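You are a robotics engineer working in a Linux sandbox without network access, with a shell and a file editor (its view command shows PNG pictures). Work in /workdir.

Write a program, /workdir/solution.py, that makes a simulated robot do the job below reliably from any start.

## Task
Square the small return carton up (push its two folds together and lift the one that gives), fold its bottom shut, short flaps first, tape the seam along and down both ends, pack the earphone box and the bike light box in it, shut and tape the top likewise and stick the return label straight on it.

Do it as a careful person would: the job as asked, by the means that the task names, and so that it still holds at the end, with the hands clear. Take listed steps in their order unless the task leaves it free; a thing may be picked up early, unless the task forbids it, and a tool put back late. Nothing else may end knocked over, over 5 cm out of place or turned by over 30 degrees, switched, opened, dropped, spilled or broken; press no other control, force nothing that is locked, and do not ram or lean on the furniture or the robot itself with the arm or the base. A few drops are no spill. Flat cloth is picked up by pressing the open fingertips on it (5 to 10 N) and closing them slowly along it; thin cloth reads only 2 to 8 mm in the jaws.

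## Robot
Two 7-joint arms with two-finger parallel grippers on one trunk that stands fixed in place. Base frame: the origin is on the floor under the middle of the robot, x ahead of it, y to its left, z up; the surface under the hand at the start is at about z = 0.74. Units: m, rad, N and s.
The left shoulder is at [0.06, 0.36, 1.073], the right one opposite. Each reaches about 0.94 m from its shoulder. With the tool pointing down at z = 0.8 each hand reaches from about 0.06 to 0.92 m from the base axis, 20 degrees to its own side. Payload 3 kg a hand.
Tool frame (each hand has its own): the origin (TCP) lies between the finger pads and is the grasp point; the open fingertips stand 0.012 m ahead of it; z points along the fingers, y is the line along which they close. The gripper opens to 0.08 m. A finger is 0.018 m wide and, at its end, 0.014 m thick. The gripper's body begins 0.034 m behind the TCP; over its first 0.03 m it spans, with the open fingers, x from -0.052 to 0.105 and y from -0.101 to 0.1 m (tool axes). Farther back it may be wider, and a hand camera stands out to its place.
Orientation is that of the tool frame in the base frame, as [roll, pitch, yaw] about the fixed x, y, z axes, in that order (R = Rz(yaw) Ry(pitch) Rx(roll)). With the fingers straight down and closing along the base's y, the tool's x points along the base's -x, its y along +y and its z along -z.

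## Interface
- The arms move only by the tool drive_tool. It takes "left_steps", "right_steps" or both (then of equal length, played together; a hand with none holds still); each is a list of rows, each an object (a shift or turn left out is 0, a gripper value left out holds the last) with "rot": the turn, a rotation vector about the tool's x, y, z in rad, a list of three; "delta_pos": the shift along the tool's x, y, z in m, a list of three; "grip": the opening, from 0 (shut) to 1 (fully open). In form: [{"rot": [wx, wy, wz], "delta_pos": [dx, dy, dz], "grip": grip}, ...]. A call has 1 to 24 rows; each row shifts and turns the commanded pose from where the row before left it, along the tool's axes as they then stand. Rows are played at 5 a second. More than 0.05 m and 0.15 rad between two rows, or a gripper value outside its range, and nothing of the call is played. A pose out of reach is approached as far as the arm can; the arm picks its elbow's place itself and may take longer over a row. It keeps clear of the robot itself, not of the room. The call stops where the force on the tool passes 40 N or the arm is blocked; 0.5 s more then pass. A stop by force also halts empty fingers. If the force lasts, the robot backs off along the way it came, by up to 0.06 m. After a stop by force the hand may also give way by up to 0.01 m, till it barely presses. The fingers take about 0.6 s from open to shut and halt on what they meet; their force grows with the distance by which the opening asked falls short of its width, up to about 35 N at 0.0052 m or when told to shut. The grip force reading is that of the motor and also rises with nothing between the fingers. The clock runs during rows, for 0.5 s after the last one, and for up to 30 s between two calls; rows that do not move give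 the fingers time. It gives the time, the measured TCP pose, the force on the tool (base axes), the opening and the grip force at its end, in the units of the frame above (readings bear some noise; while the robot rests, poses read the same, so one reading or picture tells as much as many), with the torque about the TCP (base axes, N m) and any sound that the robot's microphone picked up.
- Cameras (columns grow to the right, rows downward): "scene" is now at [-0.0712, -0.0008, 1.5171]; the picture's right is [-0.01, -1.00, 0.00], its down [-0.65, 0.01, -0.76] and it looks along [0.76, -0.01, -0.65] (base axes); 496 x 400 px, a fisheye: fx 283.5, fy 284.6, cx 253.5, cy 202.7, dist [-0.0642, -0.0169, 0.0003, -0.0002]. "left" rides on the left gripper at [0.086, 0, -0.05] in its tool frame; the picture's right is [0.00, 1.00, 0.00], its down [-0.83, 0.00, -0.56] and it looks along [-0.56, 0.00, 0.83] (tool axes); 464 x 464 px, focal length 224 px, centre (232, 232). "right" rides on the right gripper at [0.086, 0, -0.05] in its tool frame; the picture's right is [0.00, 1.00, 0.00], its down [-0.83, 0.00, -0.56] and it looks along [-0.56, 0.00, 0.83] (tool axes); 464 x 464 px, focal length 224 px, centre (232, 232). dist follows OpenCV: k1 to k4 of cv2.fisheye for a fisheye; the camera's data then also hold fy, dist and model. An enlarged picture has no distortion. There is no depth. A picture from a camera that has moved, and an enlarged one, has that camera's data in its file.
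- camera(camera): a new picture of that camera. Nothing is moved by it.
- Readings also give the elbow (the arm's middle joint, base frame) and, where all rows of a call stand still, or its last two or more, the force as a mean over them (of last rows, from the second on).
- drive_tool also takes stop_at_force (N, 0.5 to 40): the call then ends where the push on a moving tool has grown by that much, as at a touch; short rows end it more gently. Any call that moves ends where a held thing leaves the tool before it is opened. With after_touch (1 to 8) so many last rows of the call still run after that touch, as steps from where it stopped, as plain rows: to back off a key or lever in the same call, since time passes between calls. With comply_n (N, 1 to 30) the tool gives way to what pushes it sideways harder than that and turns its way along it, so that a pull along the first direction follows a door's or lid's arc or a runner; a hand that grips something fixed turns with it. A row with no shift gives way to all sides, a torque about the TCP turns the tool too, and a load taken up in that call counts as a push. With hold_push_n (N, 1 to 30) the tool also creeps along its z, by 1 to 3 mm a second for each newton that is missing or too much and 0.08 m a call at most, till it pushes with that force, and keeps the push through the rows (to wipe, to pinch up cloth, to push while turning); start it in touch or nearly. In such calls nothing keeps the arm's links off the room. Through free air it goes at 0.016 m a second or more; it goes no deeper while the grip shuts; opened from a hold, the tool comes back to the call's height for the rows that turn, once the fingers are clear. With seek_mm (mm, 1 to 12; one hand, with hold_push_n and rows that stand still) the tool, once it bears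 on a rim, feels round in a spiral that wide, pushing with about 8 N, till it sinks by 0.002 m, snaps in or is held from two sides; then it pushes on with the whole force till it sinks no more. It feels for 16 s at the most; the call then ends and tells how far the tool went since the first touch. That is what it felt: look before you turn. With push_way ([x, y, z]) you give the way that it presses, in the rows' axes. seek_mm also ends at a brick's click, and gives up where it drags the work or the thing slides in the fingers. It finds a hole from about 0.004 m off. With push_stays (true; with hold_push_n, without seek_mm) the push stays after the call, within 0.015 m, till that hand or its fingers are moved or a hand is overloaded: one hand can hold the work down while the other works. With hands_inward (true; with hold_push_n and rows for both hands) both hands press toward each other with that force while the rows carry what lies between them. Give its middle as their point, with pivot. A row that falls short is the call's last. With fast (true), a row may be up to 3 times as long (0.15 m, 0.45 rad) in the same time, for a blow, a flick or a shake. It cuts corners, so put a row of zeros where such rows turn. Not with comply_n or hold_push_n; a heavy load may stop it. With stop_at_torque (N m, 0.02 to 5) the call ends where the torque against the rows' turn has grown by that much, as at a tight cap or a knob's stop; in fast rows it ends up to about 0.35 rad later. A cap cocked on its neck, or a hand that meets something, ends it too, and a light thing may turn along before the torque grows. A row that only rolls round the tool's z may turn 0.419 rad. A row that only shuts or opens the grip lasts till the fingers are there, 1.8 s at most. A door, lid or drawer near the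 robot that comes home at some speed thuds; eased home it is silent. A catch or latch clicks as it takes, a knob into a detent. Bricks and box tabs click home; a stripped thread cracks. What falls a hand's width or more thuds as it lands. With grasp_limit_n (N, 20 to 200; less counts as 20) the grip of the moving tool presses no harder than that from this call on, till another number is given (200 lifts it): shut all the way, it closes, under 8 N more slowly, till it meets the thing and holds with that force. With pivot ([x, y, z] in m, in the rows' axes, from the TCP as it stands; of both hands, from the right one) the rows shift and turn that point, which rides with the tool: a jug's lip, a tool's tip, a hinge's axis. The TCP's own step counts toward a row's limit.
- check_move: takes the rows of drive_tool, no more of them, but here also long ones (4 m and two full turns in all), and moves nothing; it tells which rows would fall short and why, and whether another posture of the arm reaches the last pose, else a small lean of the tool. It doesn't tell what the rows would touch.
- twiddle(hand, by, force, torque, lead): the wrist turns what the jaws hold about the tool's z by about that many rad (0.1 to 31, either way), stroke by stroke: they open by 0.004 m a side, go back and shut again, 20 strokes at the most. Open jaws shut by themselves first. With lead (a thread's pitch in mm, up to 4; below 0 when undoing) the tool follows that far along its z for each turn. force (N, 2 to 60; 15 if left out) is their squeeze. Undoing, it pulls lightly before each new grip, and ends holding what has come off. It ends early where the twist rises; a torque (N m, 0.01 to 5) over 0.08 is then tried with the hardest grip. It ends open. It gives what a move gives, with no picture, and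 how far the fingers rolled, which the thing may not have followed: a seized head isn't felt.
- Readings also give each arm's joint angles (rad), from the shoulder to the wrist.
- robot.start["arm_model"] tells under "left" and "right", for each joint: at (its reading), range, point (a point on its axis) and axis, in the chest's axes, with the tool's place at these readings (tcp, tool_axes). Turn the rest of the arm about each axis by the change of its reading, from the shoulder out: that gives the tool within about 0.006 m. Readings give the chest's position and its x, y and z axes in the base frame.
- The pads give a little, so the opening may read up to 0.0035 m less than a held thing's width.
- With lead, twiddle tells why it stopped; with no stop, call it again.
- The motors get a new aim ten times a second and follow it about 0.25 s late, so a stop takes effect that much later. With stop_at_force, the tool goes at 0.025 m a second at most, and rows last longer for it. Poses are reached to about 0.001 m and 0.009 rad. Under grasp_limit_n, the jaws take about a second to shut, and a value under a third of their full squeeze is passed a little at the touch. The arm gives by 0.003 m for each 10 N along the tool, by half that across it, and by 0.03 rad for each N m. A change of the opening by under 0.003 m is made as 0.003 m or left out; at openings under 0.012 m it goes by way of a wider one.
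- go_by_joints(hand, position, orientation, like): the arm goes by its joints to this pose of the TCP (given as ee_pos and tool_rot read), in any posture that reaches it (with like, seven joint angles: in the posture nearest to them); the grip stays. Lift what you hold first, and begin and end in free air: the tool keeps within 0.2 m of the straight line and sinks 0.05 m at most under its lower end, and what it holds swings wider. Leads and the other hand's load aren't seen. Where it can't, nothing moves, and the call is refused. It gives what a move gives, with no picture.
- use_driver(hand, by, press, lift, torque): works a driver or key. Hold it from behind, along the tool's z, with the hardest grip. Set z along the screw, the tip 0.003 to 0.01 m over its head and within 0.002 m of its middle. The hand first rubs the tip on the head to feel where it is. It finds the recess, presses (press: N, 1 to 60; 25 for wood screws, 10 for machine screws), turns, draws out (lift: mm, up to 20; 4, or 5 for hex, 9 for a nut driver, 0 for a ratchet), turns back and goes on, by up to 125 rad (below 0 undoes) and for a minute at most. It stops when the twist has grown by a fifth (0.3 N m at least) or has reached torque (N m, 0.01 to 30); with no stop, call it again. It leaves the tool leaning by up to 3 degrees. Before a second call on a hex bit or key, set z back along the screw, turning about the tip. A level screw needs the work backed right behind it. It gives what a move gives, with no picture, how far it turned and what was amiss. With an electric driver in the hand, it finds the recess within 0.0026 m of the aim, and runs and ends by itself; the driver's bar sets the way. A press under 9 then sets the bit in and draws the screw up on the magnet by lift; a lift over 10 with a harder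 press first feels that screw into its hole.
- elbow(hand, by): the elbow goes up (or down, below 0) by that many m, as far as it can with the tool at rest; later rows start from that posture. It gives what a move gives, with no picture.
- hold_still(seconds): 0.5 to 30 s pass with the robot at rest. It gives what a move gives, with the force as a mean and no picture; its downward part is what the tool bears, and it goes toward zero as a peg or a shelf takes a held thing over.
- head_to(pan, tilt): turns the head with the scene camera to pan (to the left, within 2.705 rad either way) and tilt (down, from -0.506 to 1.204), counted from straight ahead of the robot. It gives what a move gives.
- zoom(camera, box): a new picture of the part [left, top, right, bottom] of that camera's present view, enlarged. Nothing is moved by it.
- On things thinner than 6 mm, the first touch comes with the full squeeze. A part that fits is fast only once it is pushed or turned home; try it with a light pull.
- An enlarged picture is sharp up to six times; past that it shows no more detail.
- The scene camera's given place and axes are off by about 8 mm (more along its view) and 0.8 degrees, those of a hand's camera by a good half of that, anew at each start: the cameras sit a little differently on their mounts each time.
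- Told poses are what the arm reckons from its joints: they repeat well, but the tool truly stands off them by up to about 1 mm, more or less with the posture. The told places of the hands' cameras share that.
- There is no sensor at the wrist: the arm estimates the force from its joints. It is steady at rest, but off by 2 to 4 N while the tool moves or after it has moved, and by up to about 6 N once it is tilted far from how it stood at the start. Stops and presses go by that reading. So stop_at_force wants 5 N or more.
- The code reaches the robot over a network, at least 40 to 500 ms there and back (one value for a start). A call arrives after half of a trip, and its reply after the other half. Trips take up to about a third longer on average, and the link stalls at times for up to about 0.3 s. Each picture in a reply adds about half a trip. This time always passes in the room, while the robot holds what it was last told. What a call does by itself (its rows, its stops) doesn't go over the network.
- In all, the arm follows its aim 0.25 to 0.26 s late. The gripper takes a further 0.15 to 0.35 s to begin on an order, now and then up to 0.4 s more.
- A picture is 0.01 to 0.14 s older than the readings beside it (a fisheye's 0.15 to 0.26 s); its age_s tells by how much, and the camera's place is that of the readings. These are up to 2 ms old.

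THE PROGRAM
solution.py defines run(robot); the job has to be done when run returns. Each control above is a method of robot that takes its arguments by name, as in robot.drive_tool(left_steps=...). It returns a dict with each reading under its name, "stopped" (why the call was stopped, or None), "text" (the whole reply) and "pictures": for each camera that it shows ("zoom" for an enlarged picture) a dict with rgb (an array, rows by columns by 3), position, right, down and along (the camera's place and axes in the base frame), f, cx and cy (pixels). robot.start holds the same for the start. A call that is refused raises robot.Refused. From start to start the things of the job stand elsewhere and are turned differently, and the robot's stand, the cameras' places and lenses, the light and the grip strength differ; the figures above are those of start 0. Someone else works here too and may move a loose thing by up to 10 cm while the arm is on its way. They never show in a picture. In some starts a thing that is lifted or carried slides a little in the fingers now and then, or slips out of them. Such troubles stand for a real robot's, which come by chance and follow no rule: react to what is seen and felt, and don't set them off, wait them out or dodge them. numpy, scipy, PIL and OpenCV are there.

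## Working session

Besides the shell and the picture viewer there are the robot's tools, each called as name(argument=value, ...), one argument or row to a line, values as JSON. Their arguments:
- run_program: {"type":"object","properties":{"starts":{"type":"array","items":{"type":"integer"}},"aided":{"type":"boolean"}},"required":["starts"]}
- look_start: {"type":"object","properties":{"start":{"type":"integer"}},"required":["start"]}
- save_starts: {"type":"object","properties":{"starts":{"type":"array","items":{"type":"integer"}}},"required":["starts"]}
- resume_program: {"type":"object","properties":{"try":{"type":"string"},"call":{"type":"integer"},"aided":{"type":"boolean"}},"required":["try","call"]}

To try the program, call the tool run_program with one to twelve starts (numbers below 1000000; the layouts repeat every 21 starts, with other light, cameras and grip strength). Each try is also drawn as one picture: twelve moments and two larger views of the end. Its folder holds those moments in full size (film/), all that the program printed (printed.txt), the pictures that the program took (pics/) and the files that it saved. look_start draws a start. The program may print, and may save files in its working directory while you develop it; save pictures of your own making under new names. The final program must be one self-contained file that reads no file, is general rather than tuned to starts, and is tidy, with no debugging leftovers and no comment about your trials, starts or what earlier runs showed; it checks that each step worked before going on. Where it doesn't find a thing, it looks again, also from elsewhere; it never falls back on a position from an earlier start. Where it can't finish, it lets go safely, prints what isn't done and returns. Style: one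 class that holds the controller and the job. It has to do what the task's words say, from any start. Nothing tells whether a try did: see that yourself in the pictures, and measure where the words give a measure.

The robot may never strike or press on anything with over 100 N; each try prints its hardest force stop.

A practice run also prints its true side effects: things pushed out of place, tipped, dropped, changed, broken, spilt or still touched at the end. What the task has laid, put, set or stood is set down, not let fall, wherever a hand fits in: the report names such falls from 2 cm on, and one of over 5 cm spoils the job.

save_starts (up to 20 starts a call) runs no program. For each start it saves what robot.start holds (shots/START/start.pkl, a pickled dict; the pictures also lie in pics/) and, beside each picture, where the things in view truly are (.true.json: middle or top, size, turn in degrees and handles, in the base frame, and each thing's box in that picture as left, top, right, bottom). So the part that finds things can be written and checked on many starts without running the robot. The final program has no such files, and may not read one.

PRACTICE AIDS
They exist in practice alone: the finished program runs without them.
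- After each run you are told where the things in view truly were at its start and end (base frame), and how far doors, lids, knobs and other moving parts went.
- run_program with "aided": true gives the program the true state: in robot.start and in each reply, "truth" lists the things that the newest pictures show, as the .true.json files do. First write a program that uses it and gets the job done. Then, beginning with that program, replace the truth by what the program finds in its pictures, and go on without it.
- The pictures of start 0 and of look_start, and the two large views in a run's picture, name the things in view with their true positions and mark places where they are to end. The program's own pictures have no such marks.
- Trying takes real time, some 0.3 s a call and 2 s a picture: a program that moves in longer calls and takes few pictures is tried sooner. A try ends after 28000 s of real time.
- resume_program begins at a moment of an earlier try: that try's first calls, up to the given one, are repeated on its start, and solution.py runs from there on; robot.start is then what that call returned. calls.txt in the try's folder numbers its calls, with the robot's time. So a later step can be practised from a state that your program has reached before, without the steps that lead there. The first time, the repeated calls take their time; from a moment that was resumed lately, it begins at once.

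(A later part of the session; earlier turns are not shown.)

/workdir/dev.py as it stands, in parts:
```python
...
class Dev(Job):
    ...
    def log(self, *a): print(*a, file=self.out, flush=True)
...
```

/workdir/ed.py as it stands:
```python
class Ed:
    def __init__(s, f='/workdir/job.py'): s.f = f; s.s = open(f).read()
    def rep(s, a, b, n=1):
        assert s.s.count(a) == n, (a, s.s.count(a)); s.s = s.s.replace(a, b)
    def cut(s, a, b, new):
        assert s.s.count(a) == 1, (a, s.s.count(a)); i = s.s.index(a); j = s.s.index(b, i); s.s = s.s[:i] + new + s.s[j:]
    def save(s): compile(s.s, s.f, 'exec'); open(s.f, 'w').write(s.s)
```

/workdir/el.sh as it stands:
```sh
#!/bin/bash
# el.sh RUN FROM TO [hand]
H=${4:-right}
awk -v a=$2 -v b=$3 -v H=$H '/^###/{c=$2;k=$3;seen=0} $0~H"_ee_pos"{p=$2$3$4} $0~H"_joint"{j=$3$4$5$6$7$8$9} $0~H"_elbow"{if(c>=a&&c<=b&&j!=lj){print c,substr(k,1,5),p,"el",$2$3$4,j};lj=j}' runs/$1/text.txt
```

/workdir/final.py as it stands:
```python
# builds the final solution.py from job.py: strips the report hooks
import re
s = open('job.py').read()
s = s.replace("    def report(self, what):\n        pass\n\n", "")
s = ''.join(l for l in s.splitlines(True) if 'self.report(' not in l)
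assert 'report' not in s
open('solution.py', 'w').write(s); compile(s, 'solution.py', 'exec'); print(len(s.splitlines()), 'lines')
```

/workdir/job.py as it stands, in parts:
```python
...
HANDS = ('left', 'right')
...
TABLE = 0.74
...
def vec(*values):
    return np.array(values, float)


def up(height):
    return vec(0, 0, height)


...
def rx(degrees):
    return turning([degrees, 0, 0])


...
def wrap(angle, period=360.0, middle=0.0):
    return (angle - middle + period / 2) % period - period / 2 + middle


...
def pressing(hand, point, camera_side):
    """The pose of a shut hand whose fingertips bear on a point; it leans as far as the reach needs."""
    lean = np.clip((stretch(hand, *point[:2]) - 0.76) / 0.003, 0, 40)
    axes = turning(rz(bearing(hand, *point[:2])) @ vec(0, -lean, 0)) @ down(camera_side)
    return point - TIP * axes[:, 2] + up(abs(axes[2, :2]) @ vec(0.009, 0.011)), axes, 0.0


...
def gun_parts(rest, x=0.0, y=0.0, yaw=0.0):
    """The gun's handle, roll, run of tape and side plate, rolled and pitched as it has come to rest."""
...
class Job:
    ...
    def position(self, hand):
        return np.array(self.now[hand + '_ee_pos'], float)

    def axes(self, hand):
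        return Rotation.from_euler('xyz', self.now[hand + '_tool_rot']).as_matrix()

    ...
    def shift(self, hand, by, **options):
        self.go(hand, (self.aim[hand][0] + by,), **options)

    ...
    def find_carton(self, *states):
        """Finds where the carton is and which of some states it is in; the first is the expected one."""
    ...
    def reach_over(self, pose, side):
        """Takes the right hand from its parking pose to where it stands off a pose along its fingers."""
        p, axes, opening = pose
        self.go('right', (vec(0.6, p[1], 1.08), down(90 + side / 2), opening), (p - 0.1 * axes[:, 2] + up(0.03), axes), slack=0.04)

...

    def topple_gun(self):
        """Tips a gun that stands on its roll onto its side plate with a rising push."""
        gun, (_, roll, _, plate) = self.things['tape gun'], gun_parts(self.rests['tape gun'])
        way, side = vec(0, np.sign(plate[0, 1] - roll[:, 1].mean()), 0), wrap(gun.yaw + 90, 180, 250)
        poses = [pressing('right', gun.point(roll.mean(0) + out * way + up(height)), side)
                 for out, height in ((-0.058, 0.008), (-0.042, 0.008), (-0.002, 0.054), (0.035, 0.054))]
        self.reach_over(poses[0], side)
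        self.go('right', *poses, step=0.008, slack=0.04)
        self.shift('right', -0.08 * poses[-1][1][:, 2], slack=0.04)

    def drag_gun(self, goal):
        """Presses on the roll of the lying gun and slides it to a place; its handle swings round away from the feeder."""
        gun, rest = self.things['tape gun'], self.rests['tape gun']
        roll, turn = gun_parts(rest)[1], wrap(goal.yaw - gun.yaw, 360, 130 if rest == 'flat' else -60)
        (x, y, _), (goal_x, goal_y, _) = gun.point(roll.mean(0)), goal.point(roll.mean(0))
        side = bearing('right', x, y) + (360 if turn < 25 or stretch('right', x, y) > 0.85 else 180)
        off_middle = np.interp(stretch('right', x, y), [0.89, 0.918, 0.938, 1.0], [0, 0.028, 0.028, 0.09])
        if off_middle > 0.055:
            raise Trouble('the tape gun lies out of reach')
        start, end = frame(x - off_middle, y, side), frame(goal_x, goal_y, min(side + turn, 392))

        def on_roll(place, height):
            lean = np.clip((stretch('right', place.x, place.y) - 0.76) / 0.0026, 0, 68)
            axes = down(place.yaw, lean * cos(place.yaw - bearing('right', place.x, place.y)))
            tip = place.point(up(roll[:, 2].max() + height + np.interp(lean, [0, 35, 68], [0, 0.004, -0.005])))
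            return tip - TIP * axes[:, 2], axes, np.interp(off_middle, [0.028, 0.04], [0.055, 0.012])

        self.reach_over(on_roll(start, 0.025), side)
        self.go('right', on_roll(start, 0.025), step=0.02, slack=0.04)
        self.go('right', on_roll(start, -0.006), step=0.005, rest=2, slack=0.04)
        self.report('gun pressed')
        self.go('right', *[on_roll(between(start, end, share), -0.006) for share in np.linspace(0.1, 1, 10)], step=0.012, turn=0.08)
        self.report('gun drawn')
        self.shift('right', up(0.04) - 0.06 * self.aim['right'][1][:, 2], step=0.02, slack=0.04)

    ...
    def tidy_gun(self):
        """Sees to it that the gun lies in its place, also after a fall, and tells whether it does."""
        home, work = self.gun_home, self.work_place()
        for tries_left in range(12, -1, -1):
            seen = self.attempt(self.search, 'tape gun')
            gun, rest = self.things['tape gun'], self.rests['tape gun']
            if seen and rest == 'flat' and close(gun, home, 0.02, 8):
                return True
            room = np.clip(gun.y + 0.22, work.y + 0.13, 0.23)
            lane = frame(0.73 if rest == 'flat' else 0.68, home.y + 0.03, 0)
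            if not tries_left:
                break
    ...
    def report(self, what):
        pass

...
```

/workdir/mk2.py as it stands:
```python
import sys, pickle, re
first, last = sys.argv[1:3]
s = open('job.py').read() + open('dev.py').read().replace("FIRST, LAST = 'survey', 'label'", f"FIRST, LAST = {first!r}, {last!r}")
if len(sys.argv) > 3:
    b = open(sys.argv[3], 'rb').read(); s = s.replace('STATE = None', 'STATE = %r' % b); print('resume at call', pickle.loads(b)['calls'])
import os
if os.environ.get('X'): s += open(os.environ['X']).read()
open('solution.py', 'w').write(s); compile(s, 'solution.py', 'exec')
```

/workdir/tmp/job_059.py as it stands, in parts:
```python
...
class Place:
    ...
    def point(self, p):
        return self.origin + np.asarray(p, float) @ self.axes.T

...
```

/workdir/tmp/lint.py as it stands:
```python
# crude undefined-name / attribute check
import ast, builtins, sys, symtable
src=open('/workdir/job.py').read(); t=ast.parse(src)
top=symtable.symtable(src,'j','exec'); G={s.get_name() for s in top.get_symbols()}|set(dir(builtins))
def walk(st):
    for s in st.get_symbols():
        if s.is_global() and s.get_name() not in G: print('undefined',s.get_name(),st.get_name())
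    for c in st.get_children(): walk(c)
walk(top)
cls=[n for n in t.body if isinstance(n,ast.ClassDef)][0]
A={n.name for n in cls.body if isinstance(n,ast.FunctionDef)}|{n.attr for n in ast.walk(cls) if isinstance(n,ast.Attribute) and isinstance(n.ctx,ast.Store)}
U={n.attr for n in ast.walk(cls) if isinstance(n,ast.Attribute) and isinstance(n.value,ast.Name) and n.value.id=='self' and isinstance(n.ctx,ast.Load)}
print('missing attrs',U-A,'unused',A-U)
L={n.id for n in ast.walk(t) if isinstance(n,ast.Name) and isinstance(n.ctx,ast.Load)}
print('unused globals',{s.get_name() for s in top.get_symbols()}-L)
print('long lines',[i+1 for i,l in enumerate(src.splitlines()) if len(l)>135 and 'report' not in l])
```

```bash
cd /workdir && python3 - <<'E'
import sys; sys.path.insert(0,'/workdir')
from ed import Ed
e=Ed()
e.cut('''    def topple_gun(self):''','''    def drag_gun(self''','''    def topple_gun(self):
        """Tips a standing gun onto its side plate: off its rim with a rising push, off its edge by bearing on its top."""
        gun, rest = self.things['tape gun'], self.rests['tape gun']
        roll, side = gun_parts(rest)[1], wrap(gun.yaw + 90, 180, 250)
        if rest == 'on its rim':
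            way = roll.mean(0) + np.array([(0, 0.058, 0.008), (0, 0.042, 0.008), (0, 0.002, 0.054), (0, -0.035, 0.054)])
        else:
            top = vec(roll[:, 0].mean(), -0.016, roll[:, 2].max() - TABLE)
            way = [rx(-angle) @ top + vec(0, 0.009, TABLE - 0.006) for angle in range(0, 41, 4)]
            way.insert(0, way[0] + up(0.02))
        poses = [pressing('right', gun.point(point), side) for point in way]
        self.reach_over(poses[0], side)
        self.go('right', *poses, step=0.008, slack=0.04)
        self.shift('right', -0.08 * poses[-1][1][:, 2], slack=0.04)

''')
e.rep("for tries_left in range(12, -1, -1):","for tries_left in range(20, -1, -1):")
e.save()
E
cat > x_top.py <<'E'


class Top(Dev):
    def tape_seam(self):
        self.aim = {h: (self.position(h), self.axes(h)) for h in HANDS}
        self.find_carton()
        self.log('RESULT', self.tidy_gun())
    def go(self, hand, *ways, **kw):
        if kw.get('step') == 0.008 and kw.get('slack') == 0.04:
            for w in ways:
                super().go(hand, w, **kw); self.report('tipping')
        else: super().go(hand, *ways, **kw)


def run(robot):
    Top(robot).run()
E
X=x_top.py python3 mk2.py tape2 tape2 runs/083_start1/after_fold2.pkl
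```

```text
resume at call 361
```

resume_program(
  try="083_start1",
  call=399,
  aided=true,
)

```text
start 1: the program ran to its end; ended at 1038 s after 90 calls; force stops 0; side effects: none; picture: runs/084_start1/film.png
truly, at the start (base frame, m): small return carton middle [0.658, 0.227, 0.742], turned -62.0 degrees; earphone box middle [0.612, 0.441, 0.757], turned 65.0 degrees; small return carton inside top [0.621, 0.207, 0.818], turned -62.0 degrees; bike light box middle [0.643, 0.555, 0.76], turned -48.0 degrees; return label middle [0.635, -0.325, 0.815], turned -113.0 degrees; small return carton back bottom flap middle [0.653, 0.055, 0.751], turned to 0.0 degrees (shut 90.0, open 0.0); small return carton left bottom flap middle [0.569, 0.219, 0.748], turned to 0.0 degrees (shut 90.0, open 0.0); small return carton left wall middle [0.642, 0.258, 0.748], turned to 2.0 degrees (shut 90.0, open 0.0); small return carton front bottom flap middle [0.582, 0.187, 0.742], turned to 0.0 degrees (shut 90.0, open 0.0); small return carton back wall middle [0.729, 0.095, 0.751], turned to 178.0 degrees (shut 90.0, open 0.0); small return carton left top flap middle [0.714, 0.297, 0.748], turned to 0.0 degrees (shut 90.0, open 0.0); small return carton back top flap middle [0.805, 0.136, 0.751], turned to 0.0 degrees (shut 90.0, open 0.0); small return carton front top flap middle [0.734, 0.268, 0.742], turned to 0.0 degrees (shut 90.0, open 0.0)
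truly, at the end (base frame, m): small return carton middle [0.673, 0.268, 0.79], turned -13.0 degrees; bike light box middle [0.66, 0.196, 0.797], turned -13.0 degrees; return label middle [0.635, -0.325, 0.815], turned -113.0 degrees; small return carton front top flap middle [0.667, 0.239, 0.862], turned to 51.8 degrees (shut 90.0, open 0.0); small return carton left top flap middle [0.587, 0.211, 0.835], turned to 88.7 degrees (shut 90.0, open 0.0); small return carton back top flap middle [0.651, 0.146, 0.862], turned to 51.7 degrees (shut 90.0, open 0.0); small return carton left wall middle [0.55, 0.218, 0.79], turned to 87.7 degrees (shut 90.0, open 0.0); small return carton right top flap middle [0.731, 0.175, 0.835], turned to 88.7 degrees (shut 90.0, open 0.0); small return carton back wall middle [0.645, 0.117, 0.79], turned to 92.3 degrees (shut 90.0, open 0.0); label feeder middle [0.665, -0.338, 0.777], turned -113.0 degrees
truly, parts that move: small return carton back bottom flap turns from 90 (shut) to 0 (open) degrees: 0 at the start, -2.2 to 90.3 on the way, 90 at the end; small return carton left bottom flap turns from 90 (shut) to 0 (open) degrees: 0 at the start, -0.3 to 123.5 on the way, 89.7 at the end; small return carton left wall turns from 90 (shut) to 0 (open) degrees: 2 at the start, 2 to 135 on the way, 87.7 at the end; small return carton front bottom flap turns from 90 (shut) to 0 (open) degrees: 0 at the start, 0 to 90.3 on the way, 90 at the end; small return carton back wall turns from 90 (shut) to 0 (open) degrees: 178 at the start, 45 to 178 on the way, 92.3 at the end; small return carton left top flap turns from 90 (shut) to 0 (open) degrees: 0 at the start, -0.9 to 110.8 on the way, 88.7 at the end; small return carton back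 top flap turns from 90 (shut) to 0 (open) degrees: 0 at the start, -51.8 to 88.3 on the way, 51.7 at the end; small return carton front top flap turns from 90 (shut) to 0 (open) degrees: 0 at the start, -51.6 to 88.5 on the way, 51.8 at the end
DONE up to tape2
```

```bash
cd /workdir; grep -v "view_carton\|> park\|match\|found carton" runs/084_start1/log.txt | sed 's/ l e.*w80.0 r/ r/' | cut -c1-140
```

```text
===== tape2 call 362 clock 888.8
  > search ('tape gun',) #369
[904 #373] see tape gun 0.37 0.28 edge: (0.675 -0.135 -39.2) d[-19.1 -25.3] 1.2 tilt 90 z 0.786
  > topple_gun  #373
[912 #375] tipping: r e[0.2 0.2 0.3] F[-1. -3.  2.] w0.0
[914 #376] tipping: r e[0.7 1.  6.6] F[-3. -3. 12.] w0.0
[914 #377] tipping: r e[0.2 0.8 5. ] F[-1. -3.  9.] w0.0
[915 #378] tipping: r e[0.7 0.4 3.9] F[-1. -3.  7.] w0.0
[916 #379] tipping: r e[0.5 0.2 3.4] F[ 1. -3.  4.] w0.0
[917 #380] tipping: r e[0.3 0.3 1.9] F[ 2. -2.  3.] w0.0
[918 #381] tipping: r e[-0.5 -0.2  1.3] F[ 2. -2.  2.] w0.0
[919 #382] tipping: r e[-0.4 -0.2  0.3] F[ 1. -3. -1.] w0.0
[920 #383] tipping: r e[-0.3  0.4  1. ] F[ 1. -3. -0.] w0.0
[921 #384] tipping: r e[-0.  -0.1  1.3] F[ 0. -2. -2.] w0.0
[922 #385] tipping: r e[-0.1  0.5  0.9] F[ 0. -2. -2.] w0.0
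[923 #386] tipping: r e[-0.4 -0.2  0.6] F[-1. -2. -1.] w0.0
  > search ('tape gun',) #392
[938 #396] see tape gun 0.60 0.34 edge: (0.684 -0.120 -34.6) d[-16.2 -24.6] -1.4 tilt 67 z 0.788
  > topple_gun  #396
[946 #398] tipping: r e[0.  0.1 1.2] F[-2. -2.  1.] w0.0
[948 #399] tipping: r e[0.6 2.4 7.9] F[-3. -1. 12.] w0.0
[948 #400] tipping: r e[0.9 1.7 5.9] F[-2. -0. 10.] w0.0
[949 #401] tipping: r e[0.5 1.1 4.2] F[-1. -1.  7.] w0.0
[950 #402] tipping: r e[0.3 0.5 2.5] F[-0. -1.  4.] w0.0
[951 #403] tipping: r e[0.2 0.4 0.6] F[-0. -2.  1.] w0.0
[952 #404] tipping: r e[-0.1  0.4  1. ] F[-0. -1.  1.] w0.0
[953 #405] tipping: r e[-0.7  0.1  0.7] F[-0. -3.  0.] w0.0
[954 #406] tipping: r e[-0.1  0.2  0.8] F[-0. -2. -1.] w0.0
[955 #407] tipping: r e[-0.1 -0.2  0.2] F[-1. -2.  0.] w0.0
[956 #408] tipping: r e[ 0.3 -0.3  1.1] F[-2. -3. -0.] w0.0
[957 #409] tipping: r e[ 0.  -0.1  1. ] F[-2. -3. -1.] w0.0
  > search ('tape gun',) #415
[971 #419] see tape gun 0.58 0.98 flat: (0.682 -0.126 -32.6)
  > drag_gun  #419
[983 #423] gun pressed: r e[0.7 0.9 6.4] F[-3. -3. 12.] w54.9
[986 #424] gun drawn: r e[0.6 0.7 7.3] F[-6. -2. 11.] w55.2
  > search ('tape gun',) #430
[1006 #434] see tape gun 0.56 0.91 flat: (0.797 -0.143 -20.4)
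  > straighten_gun  #434
[1012 #436] see tape gun 0.69 1.00 flat: (0.798 -0.144 -19.7) d[ 0.4 -0.8] -0.3 tilt 0 z 0.769
[1017 #438] gun gripped: r e[ 0.1 -0.5  0.9] F[-0. -0.  0.] w22.0 grip 45.5 0.0
  > search ('tape gun',) #446
[1036 #450] see tape gun 0.59 0.94 flat: (0.797 -0.151 -9.9)
RESULT True
elbow (-0.3852, 389)
END 1037.8 7.571951153
```

```bash
cd /workdir && python3 - <<'E'
import sys; sys.path.insert(0,'/workdir')
from ed import Ed
e=Ed()
e.cut('''            top = vec(roll[:, 0].mean(), -0.016''','''        poses = [pressing('right', gun.point(point)''','''            foot, top = vec(roll[:, 0].mean(), -0.007, TABLE - 0.005), up(roll[:, 2].max() - TABLE)
            way = [foot + top + up(0.02)] + [foot + rx(-angle) @ top for angle in range(0, 49, 4)]
''')
e.save()
E
sed -i '/def go(self, hand/,/else: super().go/d' x_top.py; X=x_top.py python3 mk2.py tape2 tape2 runs/083_start1/after_fold2.pkl
```

```text
resume at call 361
```

resume_program(
  try="083_start1",
  call=399,
  aided=true,
)

```text
start 1: the program ran to its end; ended at 1000 s after 55 calls; force stops 0; side effects: none; picture: runs/085_start1/film.png
truly, at the start (base frame, m): small return carton middle [0.658, 0.227, 0.742], turned -62.0 degrees; earphone box middle [0.612, 0.441, 0.757], turned 65.0 degrees; small return carton inside top [0.621, 0.207, 0.818], turned -62.0 degrees; bike light box middle [0.643, 0.555, 0.76], turned -48.0 degrees; return label middle [0.635, -0.325, 0.815], turned -113.0 degrees; small return carton back bottom flap middle [0.653, 0.055, 0.751], turned to 0.0 degrees (shut 90.0, open 0.0); small return carton left bottom flap middle [0.569, 0.219, 0.748], turned to 0.0 degrees (shut 90.0, open 0.0); small return carton left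 wall middle [0.642, 0.258, 0.748], turned to 2.0 degrees (shut 90.0, open 0.0); small return carton front bottom flap middle [0.582, 0.187, 0.742], turned to 0.0 degrees (shut 90.0, open 0.0); small return carton back wall middle [0.729, 0.095, 0.751], turned to 178.0 degrees (shut 90.0, open 0.0); small return carton left top flap middle [0.714, 0.297, 0.748], turned to 0.0 degrees (shut 90.0, open 0.0); small return carton back top flap middle [0.805, 0.136, 0.751], turned to 0.0 degrees (shut 90.0, open 0.0); small return carton front top flap middle [0.734, 0.268, 0.742], turned to 0.0 degrees (shut 90.0, open 0.0)
truly, at the end (base frame, m): small return carton middle [0.673, 0.268, 0.79], turned -13.0 degrees; bike light box middle [0.66, 0.196, 0.797], turned -13.0 degrees; return label middle [0.635, -0.325, 0.815], turned -113.0 degrees; small return carton front top flap middle [0.667, 0.239, 0.862], turned to 51.8 degrees (shut 90.0, open 0.0); small return carton left top flap middle [0.587, 0.211, 0.835], turned to 88.7 degrees (shut 90.0, open 0.0); small return carton back top flap middle [0.651, 0.146, 0.862], turned to 51.7 degrees (shut 90.0, open 0.0); small return carton left wall middle [0.55, 0.218, 0.79], turned to 87.7 degrees (shut 90.0, open 0.0); small return carton right top flap middle [0.731, 0.175, 0.835], turned to 88.7 degrees (shut 90.0, open 0.0); small return carton back wall middle [0.645, 0.117, 0.79], turned to 92.3 degrees (shut 90.0, open 0.0); label feeder middle [0.665, -0.338, 0.777], turned -113.0 degrees
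truly, parts that move: small return carton back bottom flap turns from 90 (shut) to 0 (open) degrees: 0 at the start, 0 to 0 on the way, 0 at the end; small return carton left bottom flap turns from 90 (shut) to 0 (open) degrees: 0 at the start, 0 to 0 on the way, 0 at the end; small return carton left wall turns from 90 (shut) to 0 (open) degrees: 2 at the start, 2 to 87.7 on the way, 87.7 at the end; small return carton front bottom flap turns from 90 (shut) to 0 (open) degrees: 0 at the start, 0 to 0 on the way, 0 at the end; small return carton back wall turns from 90 (shut) to 0 (open) degrees: 178 at the start, 92.3 to 178 on the way, 92.3 at the end; small return carton left top flap turns from 90 (shut) to 0 (open) degrees: 0 at the start, 0 to 88.7 on the way, 88.7 at the end; small return carton back top flap turns from 90 (shut) to 0 (open) degrees: 0 at the start, 0 to 51.7 on the way, 51.7 at the end; small return carton front top flap turns from 90 (shut) to 0 (open) degrees: 0 at the start, 0 to 51.8 on the way, 51.8 at the end
DONE up to tape2
```

```bash
cd /workdir; grep -v "view_carton\|> park\|match\|found carton" runs/085_start1/log.txt | sed 's/ l e.*w80.0 r/ r/' | cut -c1-140; echo; grep -n -B8 -A8 "not in the hand" runs/083_start16/log.txt | cut -c1-170; ./el.sh 083_start16 188 196
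```

```text
===== tape2 call 362 clock 888.8
  > search ('tape gun',) #369
[904 #373] see tape gun 0.32 0.32 edge: (0.674 -0.134 -39.0) d[-18.4 -25.6] 1.0 tilt 90 z 0.786
  > topple_gun  #373
  > search ('tape gun',) #382
[932 #386] see tape gun 0.57 0.98 flat: (0.670 -0.134 -39.9)
  > drag_gun  #386
[941 #389] gun pressed: r e[0.7 0.4 6.6] F[-4. -4. 10.] w55.5
[944 #390] gun drawn: r e[ 1.  -0.8  6.3] F[-4. -4. 10.] w55.5
  > search ('tape gun',) #396
[961 #400] see tape gun 0.58 0.90 flat: (0.730 -0.123 0.4)
  > drag_gun  #400
[975 #404] gun pressed: r e[0.9 0.7 6.3] F[-3. -1. 11.] w55.5
[978 #405] gun drawn: r e[0.2 2.7 7.2] F[-7. -1. 10.] w55.5
  > search ('tape gun',) #411
[998 #415] see tape gun 0.59 0.91 flat: (0.798 -0.151 -8.0)
RESULT True
elbow (-0.3831, 363)
END 1000.3 5.484627956

11-[28 #21] see earphone box 0.53 1.00 flat: (0.875 0.119 119.7) d[-0.7 -4. ] -0.7 tilt 0 z 0.757
12-[31 #23] see bike light box 0.48 0.90 flat: (0.725 0.269 14.7) d[ 0.  -1.9] 0.3 tilt 0 z 0.76
13-elbow (-0.384, 14)
14-===== clear call 24 clock 32.7
15-[34 #26] see bike light box 0.48 0.94 flat: (0.725 0.269 15.0) d[-0.1 -1.9] 0.0 tilt 0 z 0.76
16-  > move_box ('bike light box',) #26
17-[41 #29] see bike light box 0.70 1.00 flat: (0.725 0.265 15.5) d[-0.   1.9] -0.5 tilt 0 z 0.76
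18-[51 #31] gripped bike light box: l e[-0.6 -0.6  0. ] F[1. 1. 1.] w0.0 grip 0.0 15.9
19:   !! MISHAP the bike light box is not in the hand ['move_box', 'take_box']
20-[64 #37] see bike light box 0.50 0.96 flat: (0.775 0.353 15.2) d[ 0.2 -3.3] -1.2 tilt 0 z 0.76
21-  > move_box ('bike light box',) #38
22-[72 #41] see bike light box 0.71 1.00 flat: (0.775 0.349 14.8) d[-0.1  1.5] -0.8 tilt 0 z 0.76
23-[81 #43] gripped bike light box: l e[ 0.5 -0.1 -0.5] F[ 0.  1. -0.] w45.3 grip 0.0 17.1
24-[96 #52] see bike light box 0.45 0.94 flat: (0.627 0.450 89.8) d[ 1.7 -4. ] 0.2 tilt 0 z 0.76
25-[99 #54] see earphone box 0.53 1.00 flat: (0.875 0.119 119.8) d[-0.5 -4. ] -0.8 tilt 0 z 0.757
26-  > draw_box_nearer ('earphone box',) #54
27-[106 #57] see earphone box 0.69 1.00 flat: (0.873 0.113 119.3) d[1.1 2. ] -0.3 tilt 0 z 0.757
188 drive [0.6997,-0.3249,0.8597] el [0.2949,-0.3218,1.2968] [0.222,0.562,-0.18,1.857,0.143,0.738,0.031]
190 drive [0.6996,-0.325,0.7706] el [0.3311,-0.3171,1.251] [0.201,0.742,-0.148,1.82,0.18,0.595,0.044]
191 drive [0.6993,-0.325,0.7696] el [0.3311,-0.3171,1.251] [0.201,0.744,-0.148,1.822,0.182,0.592,0.044]
192 drive [0.71,-0.3124,0.9306] el [0.3129,-0.429,1.267] [-0.304,0.681,0.12,1.662,1.121,1.403,0.265]
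193 drive [0.7101,-0.3117,0.9599] el [0.3029,-0.427,1.2811] [-0.307,0.628,0.124,1.674,1.122,1.421,0.291]
195 drive [0.7921,-0.0484,1.1269] el [0.3069,-0.343,1.2859] [-0.049,0.616,0.36,1.489,1.676,1.021,1.119]
196 drive [0.7671,-0.0407,1.1187] el [0.294,-0.3431,1.2999] [-0.059,0.559,0.377,1.599,1.724,1.021,0.923]
```

```bash
cd /workdir && python3 - <<'E'
import sys; sys.path.insert(0,'/workdir')
from ed import Ed
e=Ed()
e.rep("""        self.taped.add('near end')
        self.heard = ''
""","""        self.taped.add('near end')
""")
e.rep("        self.report('away ' + self.heard)\n","")
e.rep("""                step()
            except self.mishaps as mishap:""","""                step()
            except Exception as mishap:""")
e.save()
E
cp job.py tmp/job_086.py; python3 final.py; python3 tmp/lint.py; grep -n "report\|open(\|truth\|pickle" solution.py; cp solution.py tmp/final_086.py
ls runs | sed 's/.*start//' | sort -n | uniq | tr '\n' ' '
```

```text
1691 lines
missing attrs set() unused {'__init__', 'run', 'set_down'}
unused globals {'run'}
long lines []
0 1 2 3 4 5 6 7 8 9 10 11 12 13 14 15 16 17 18 19 
```

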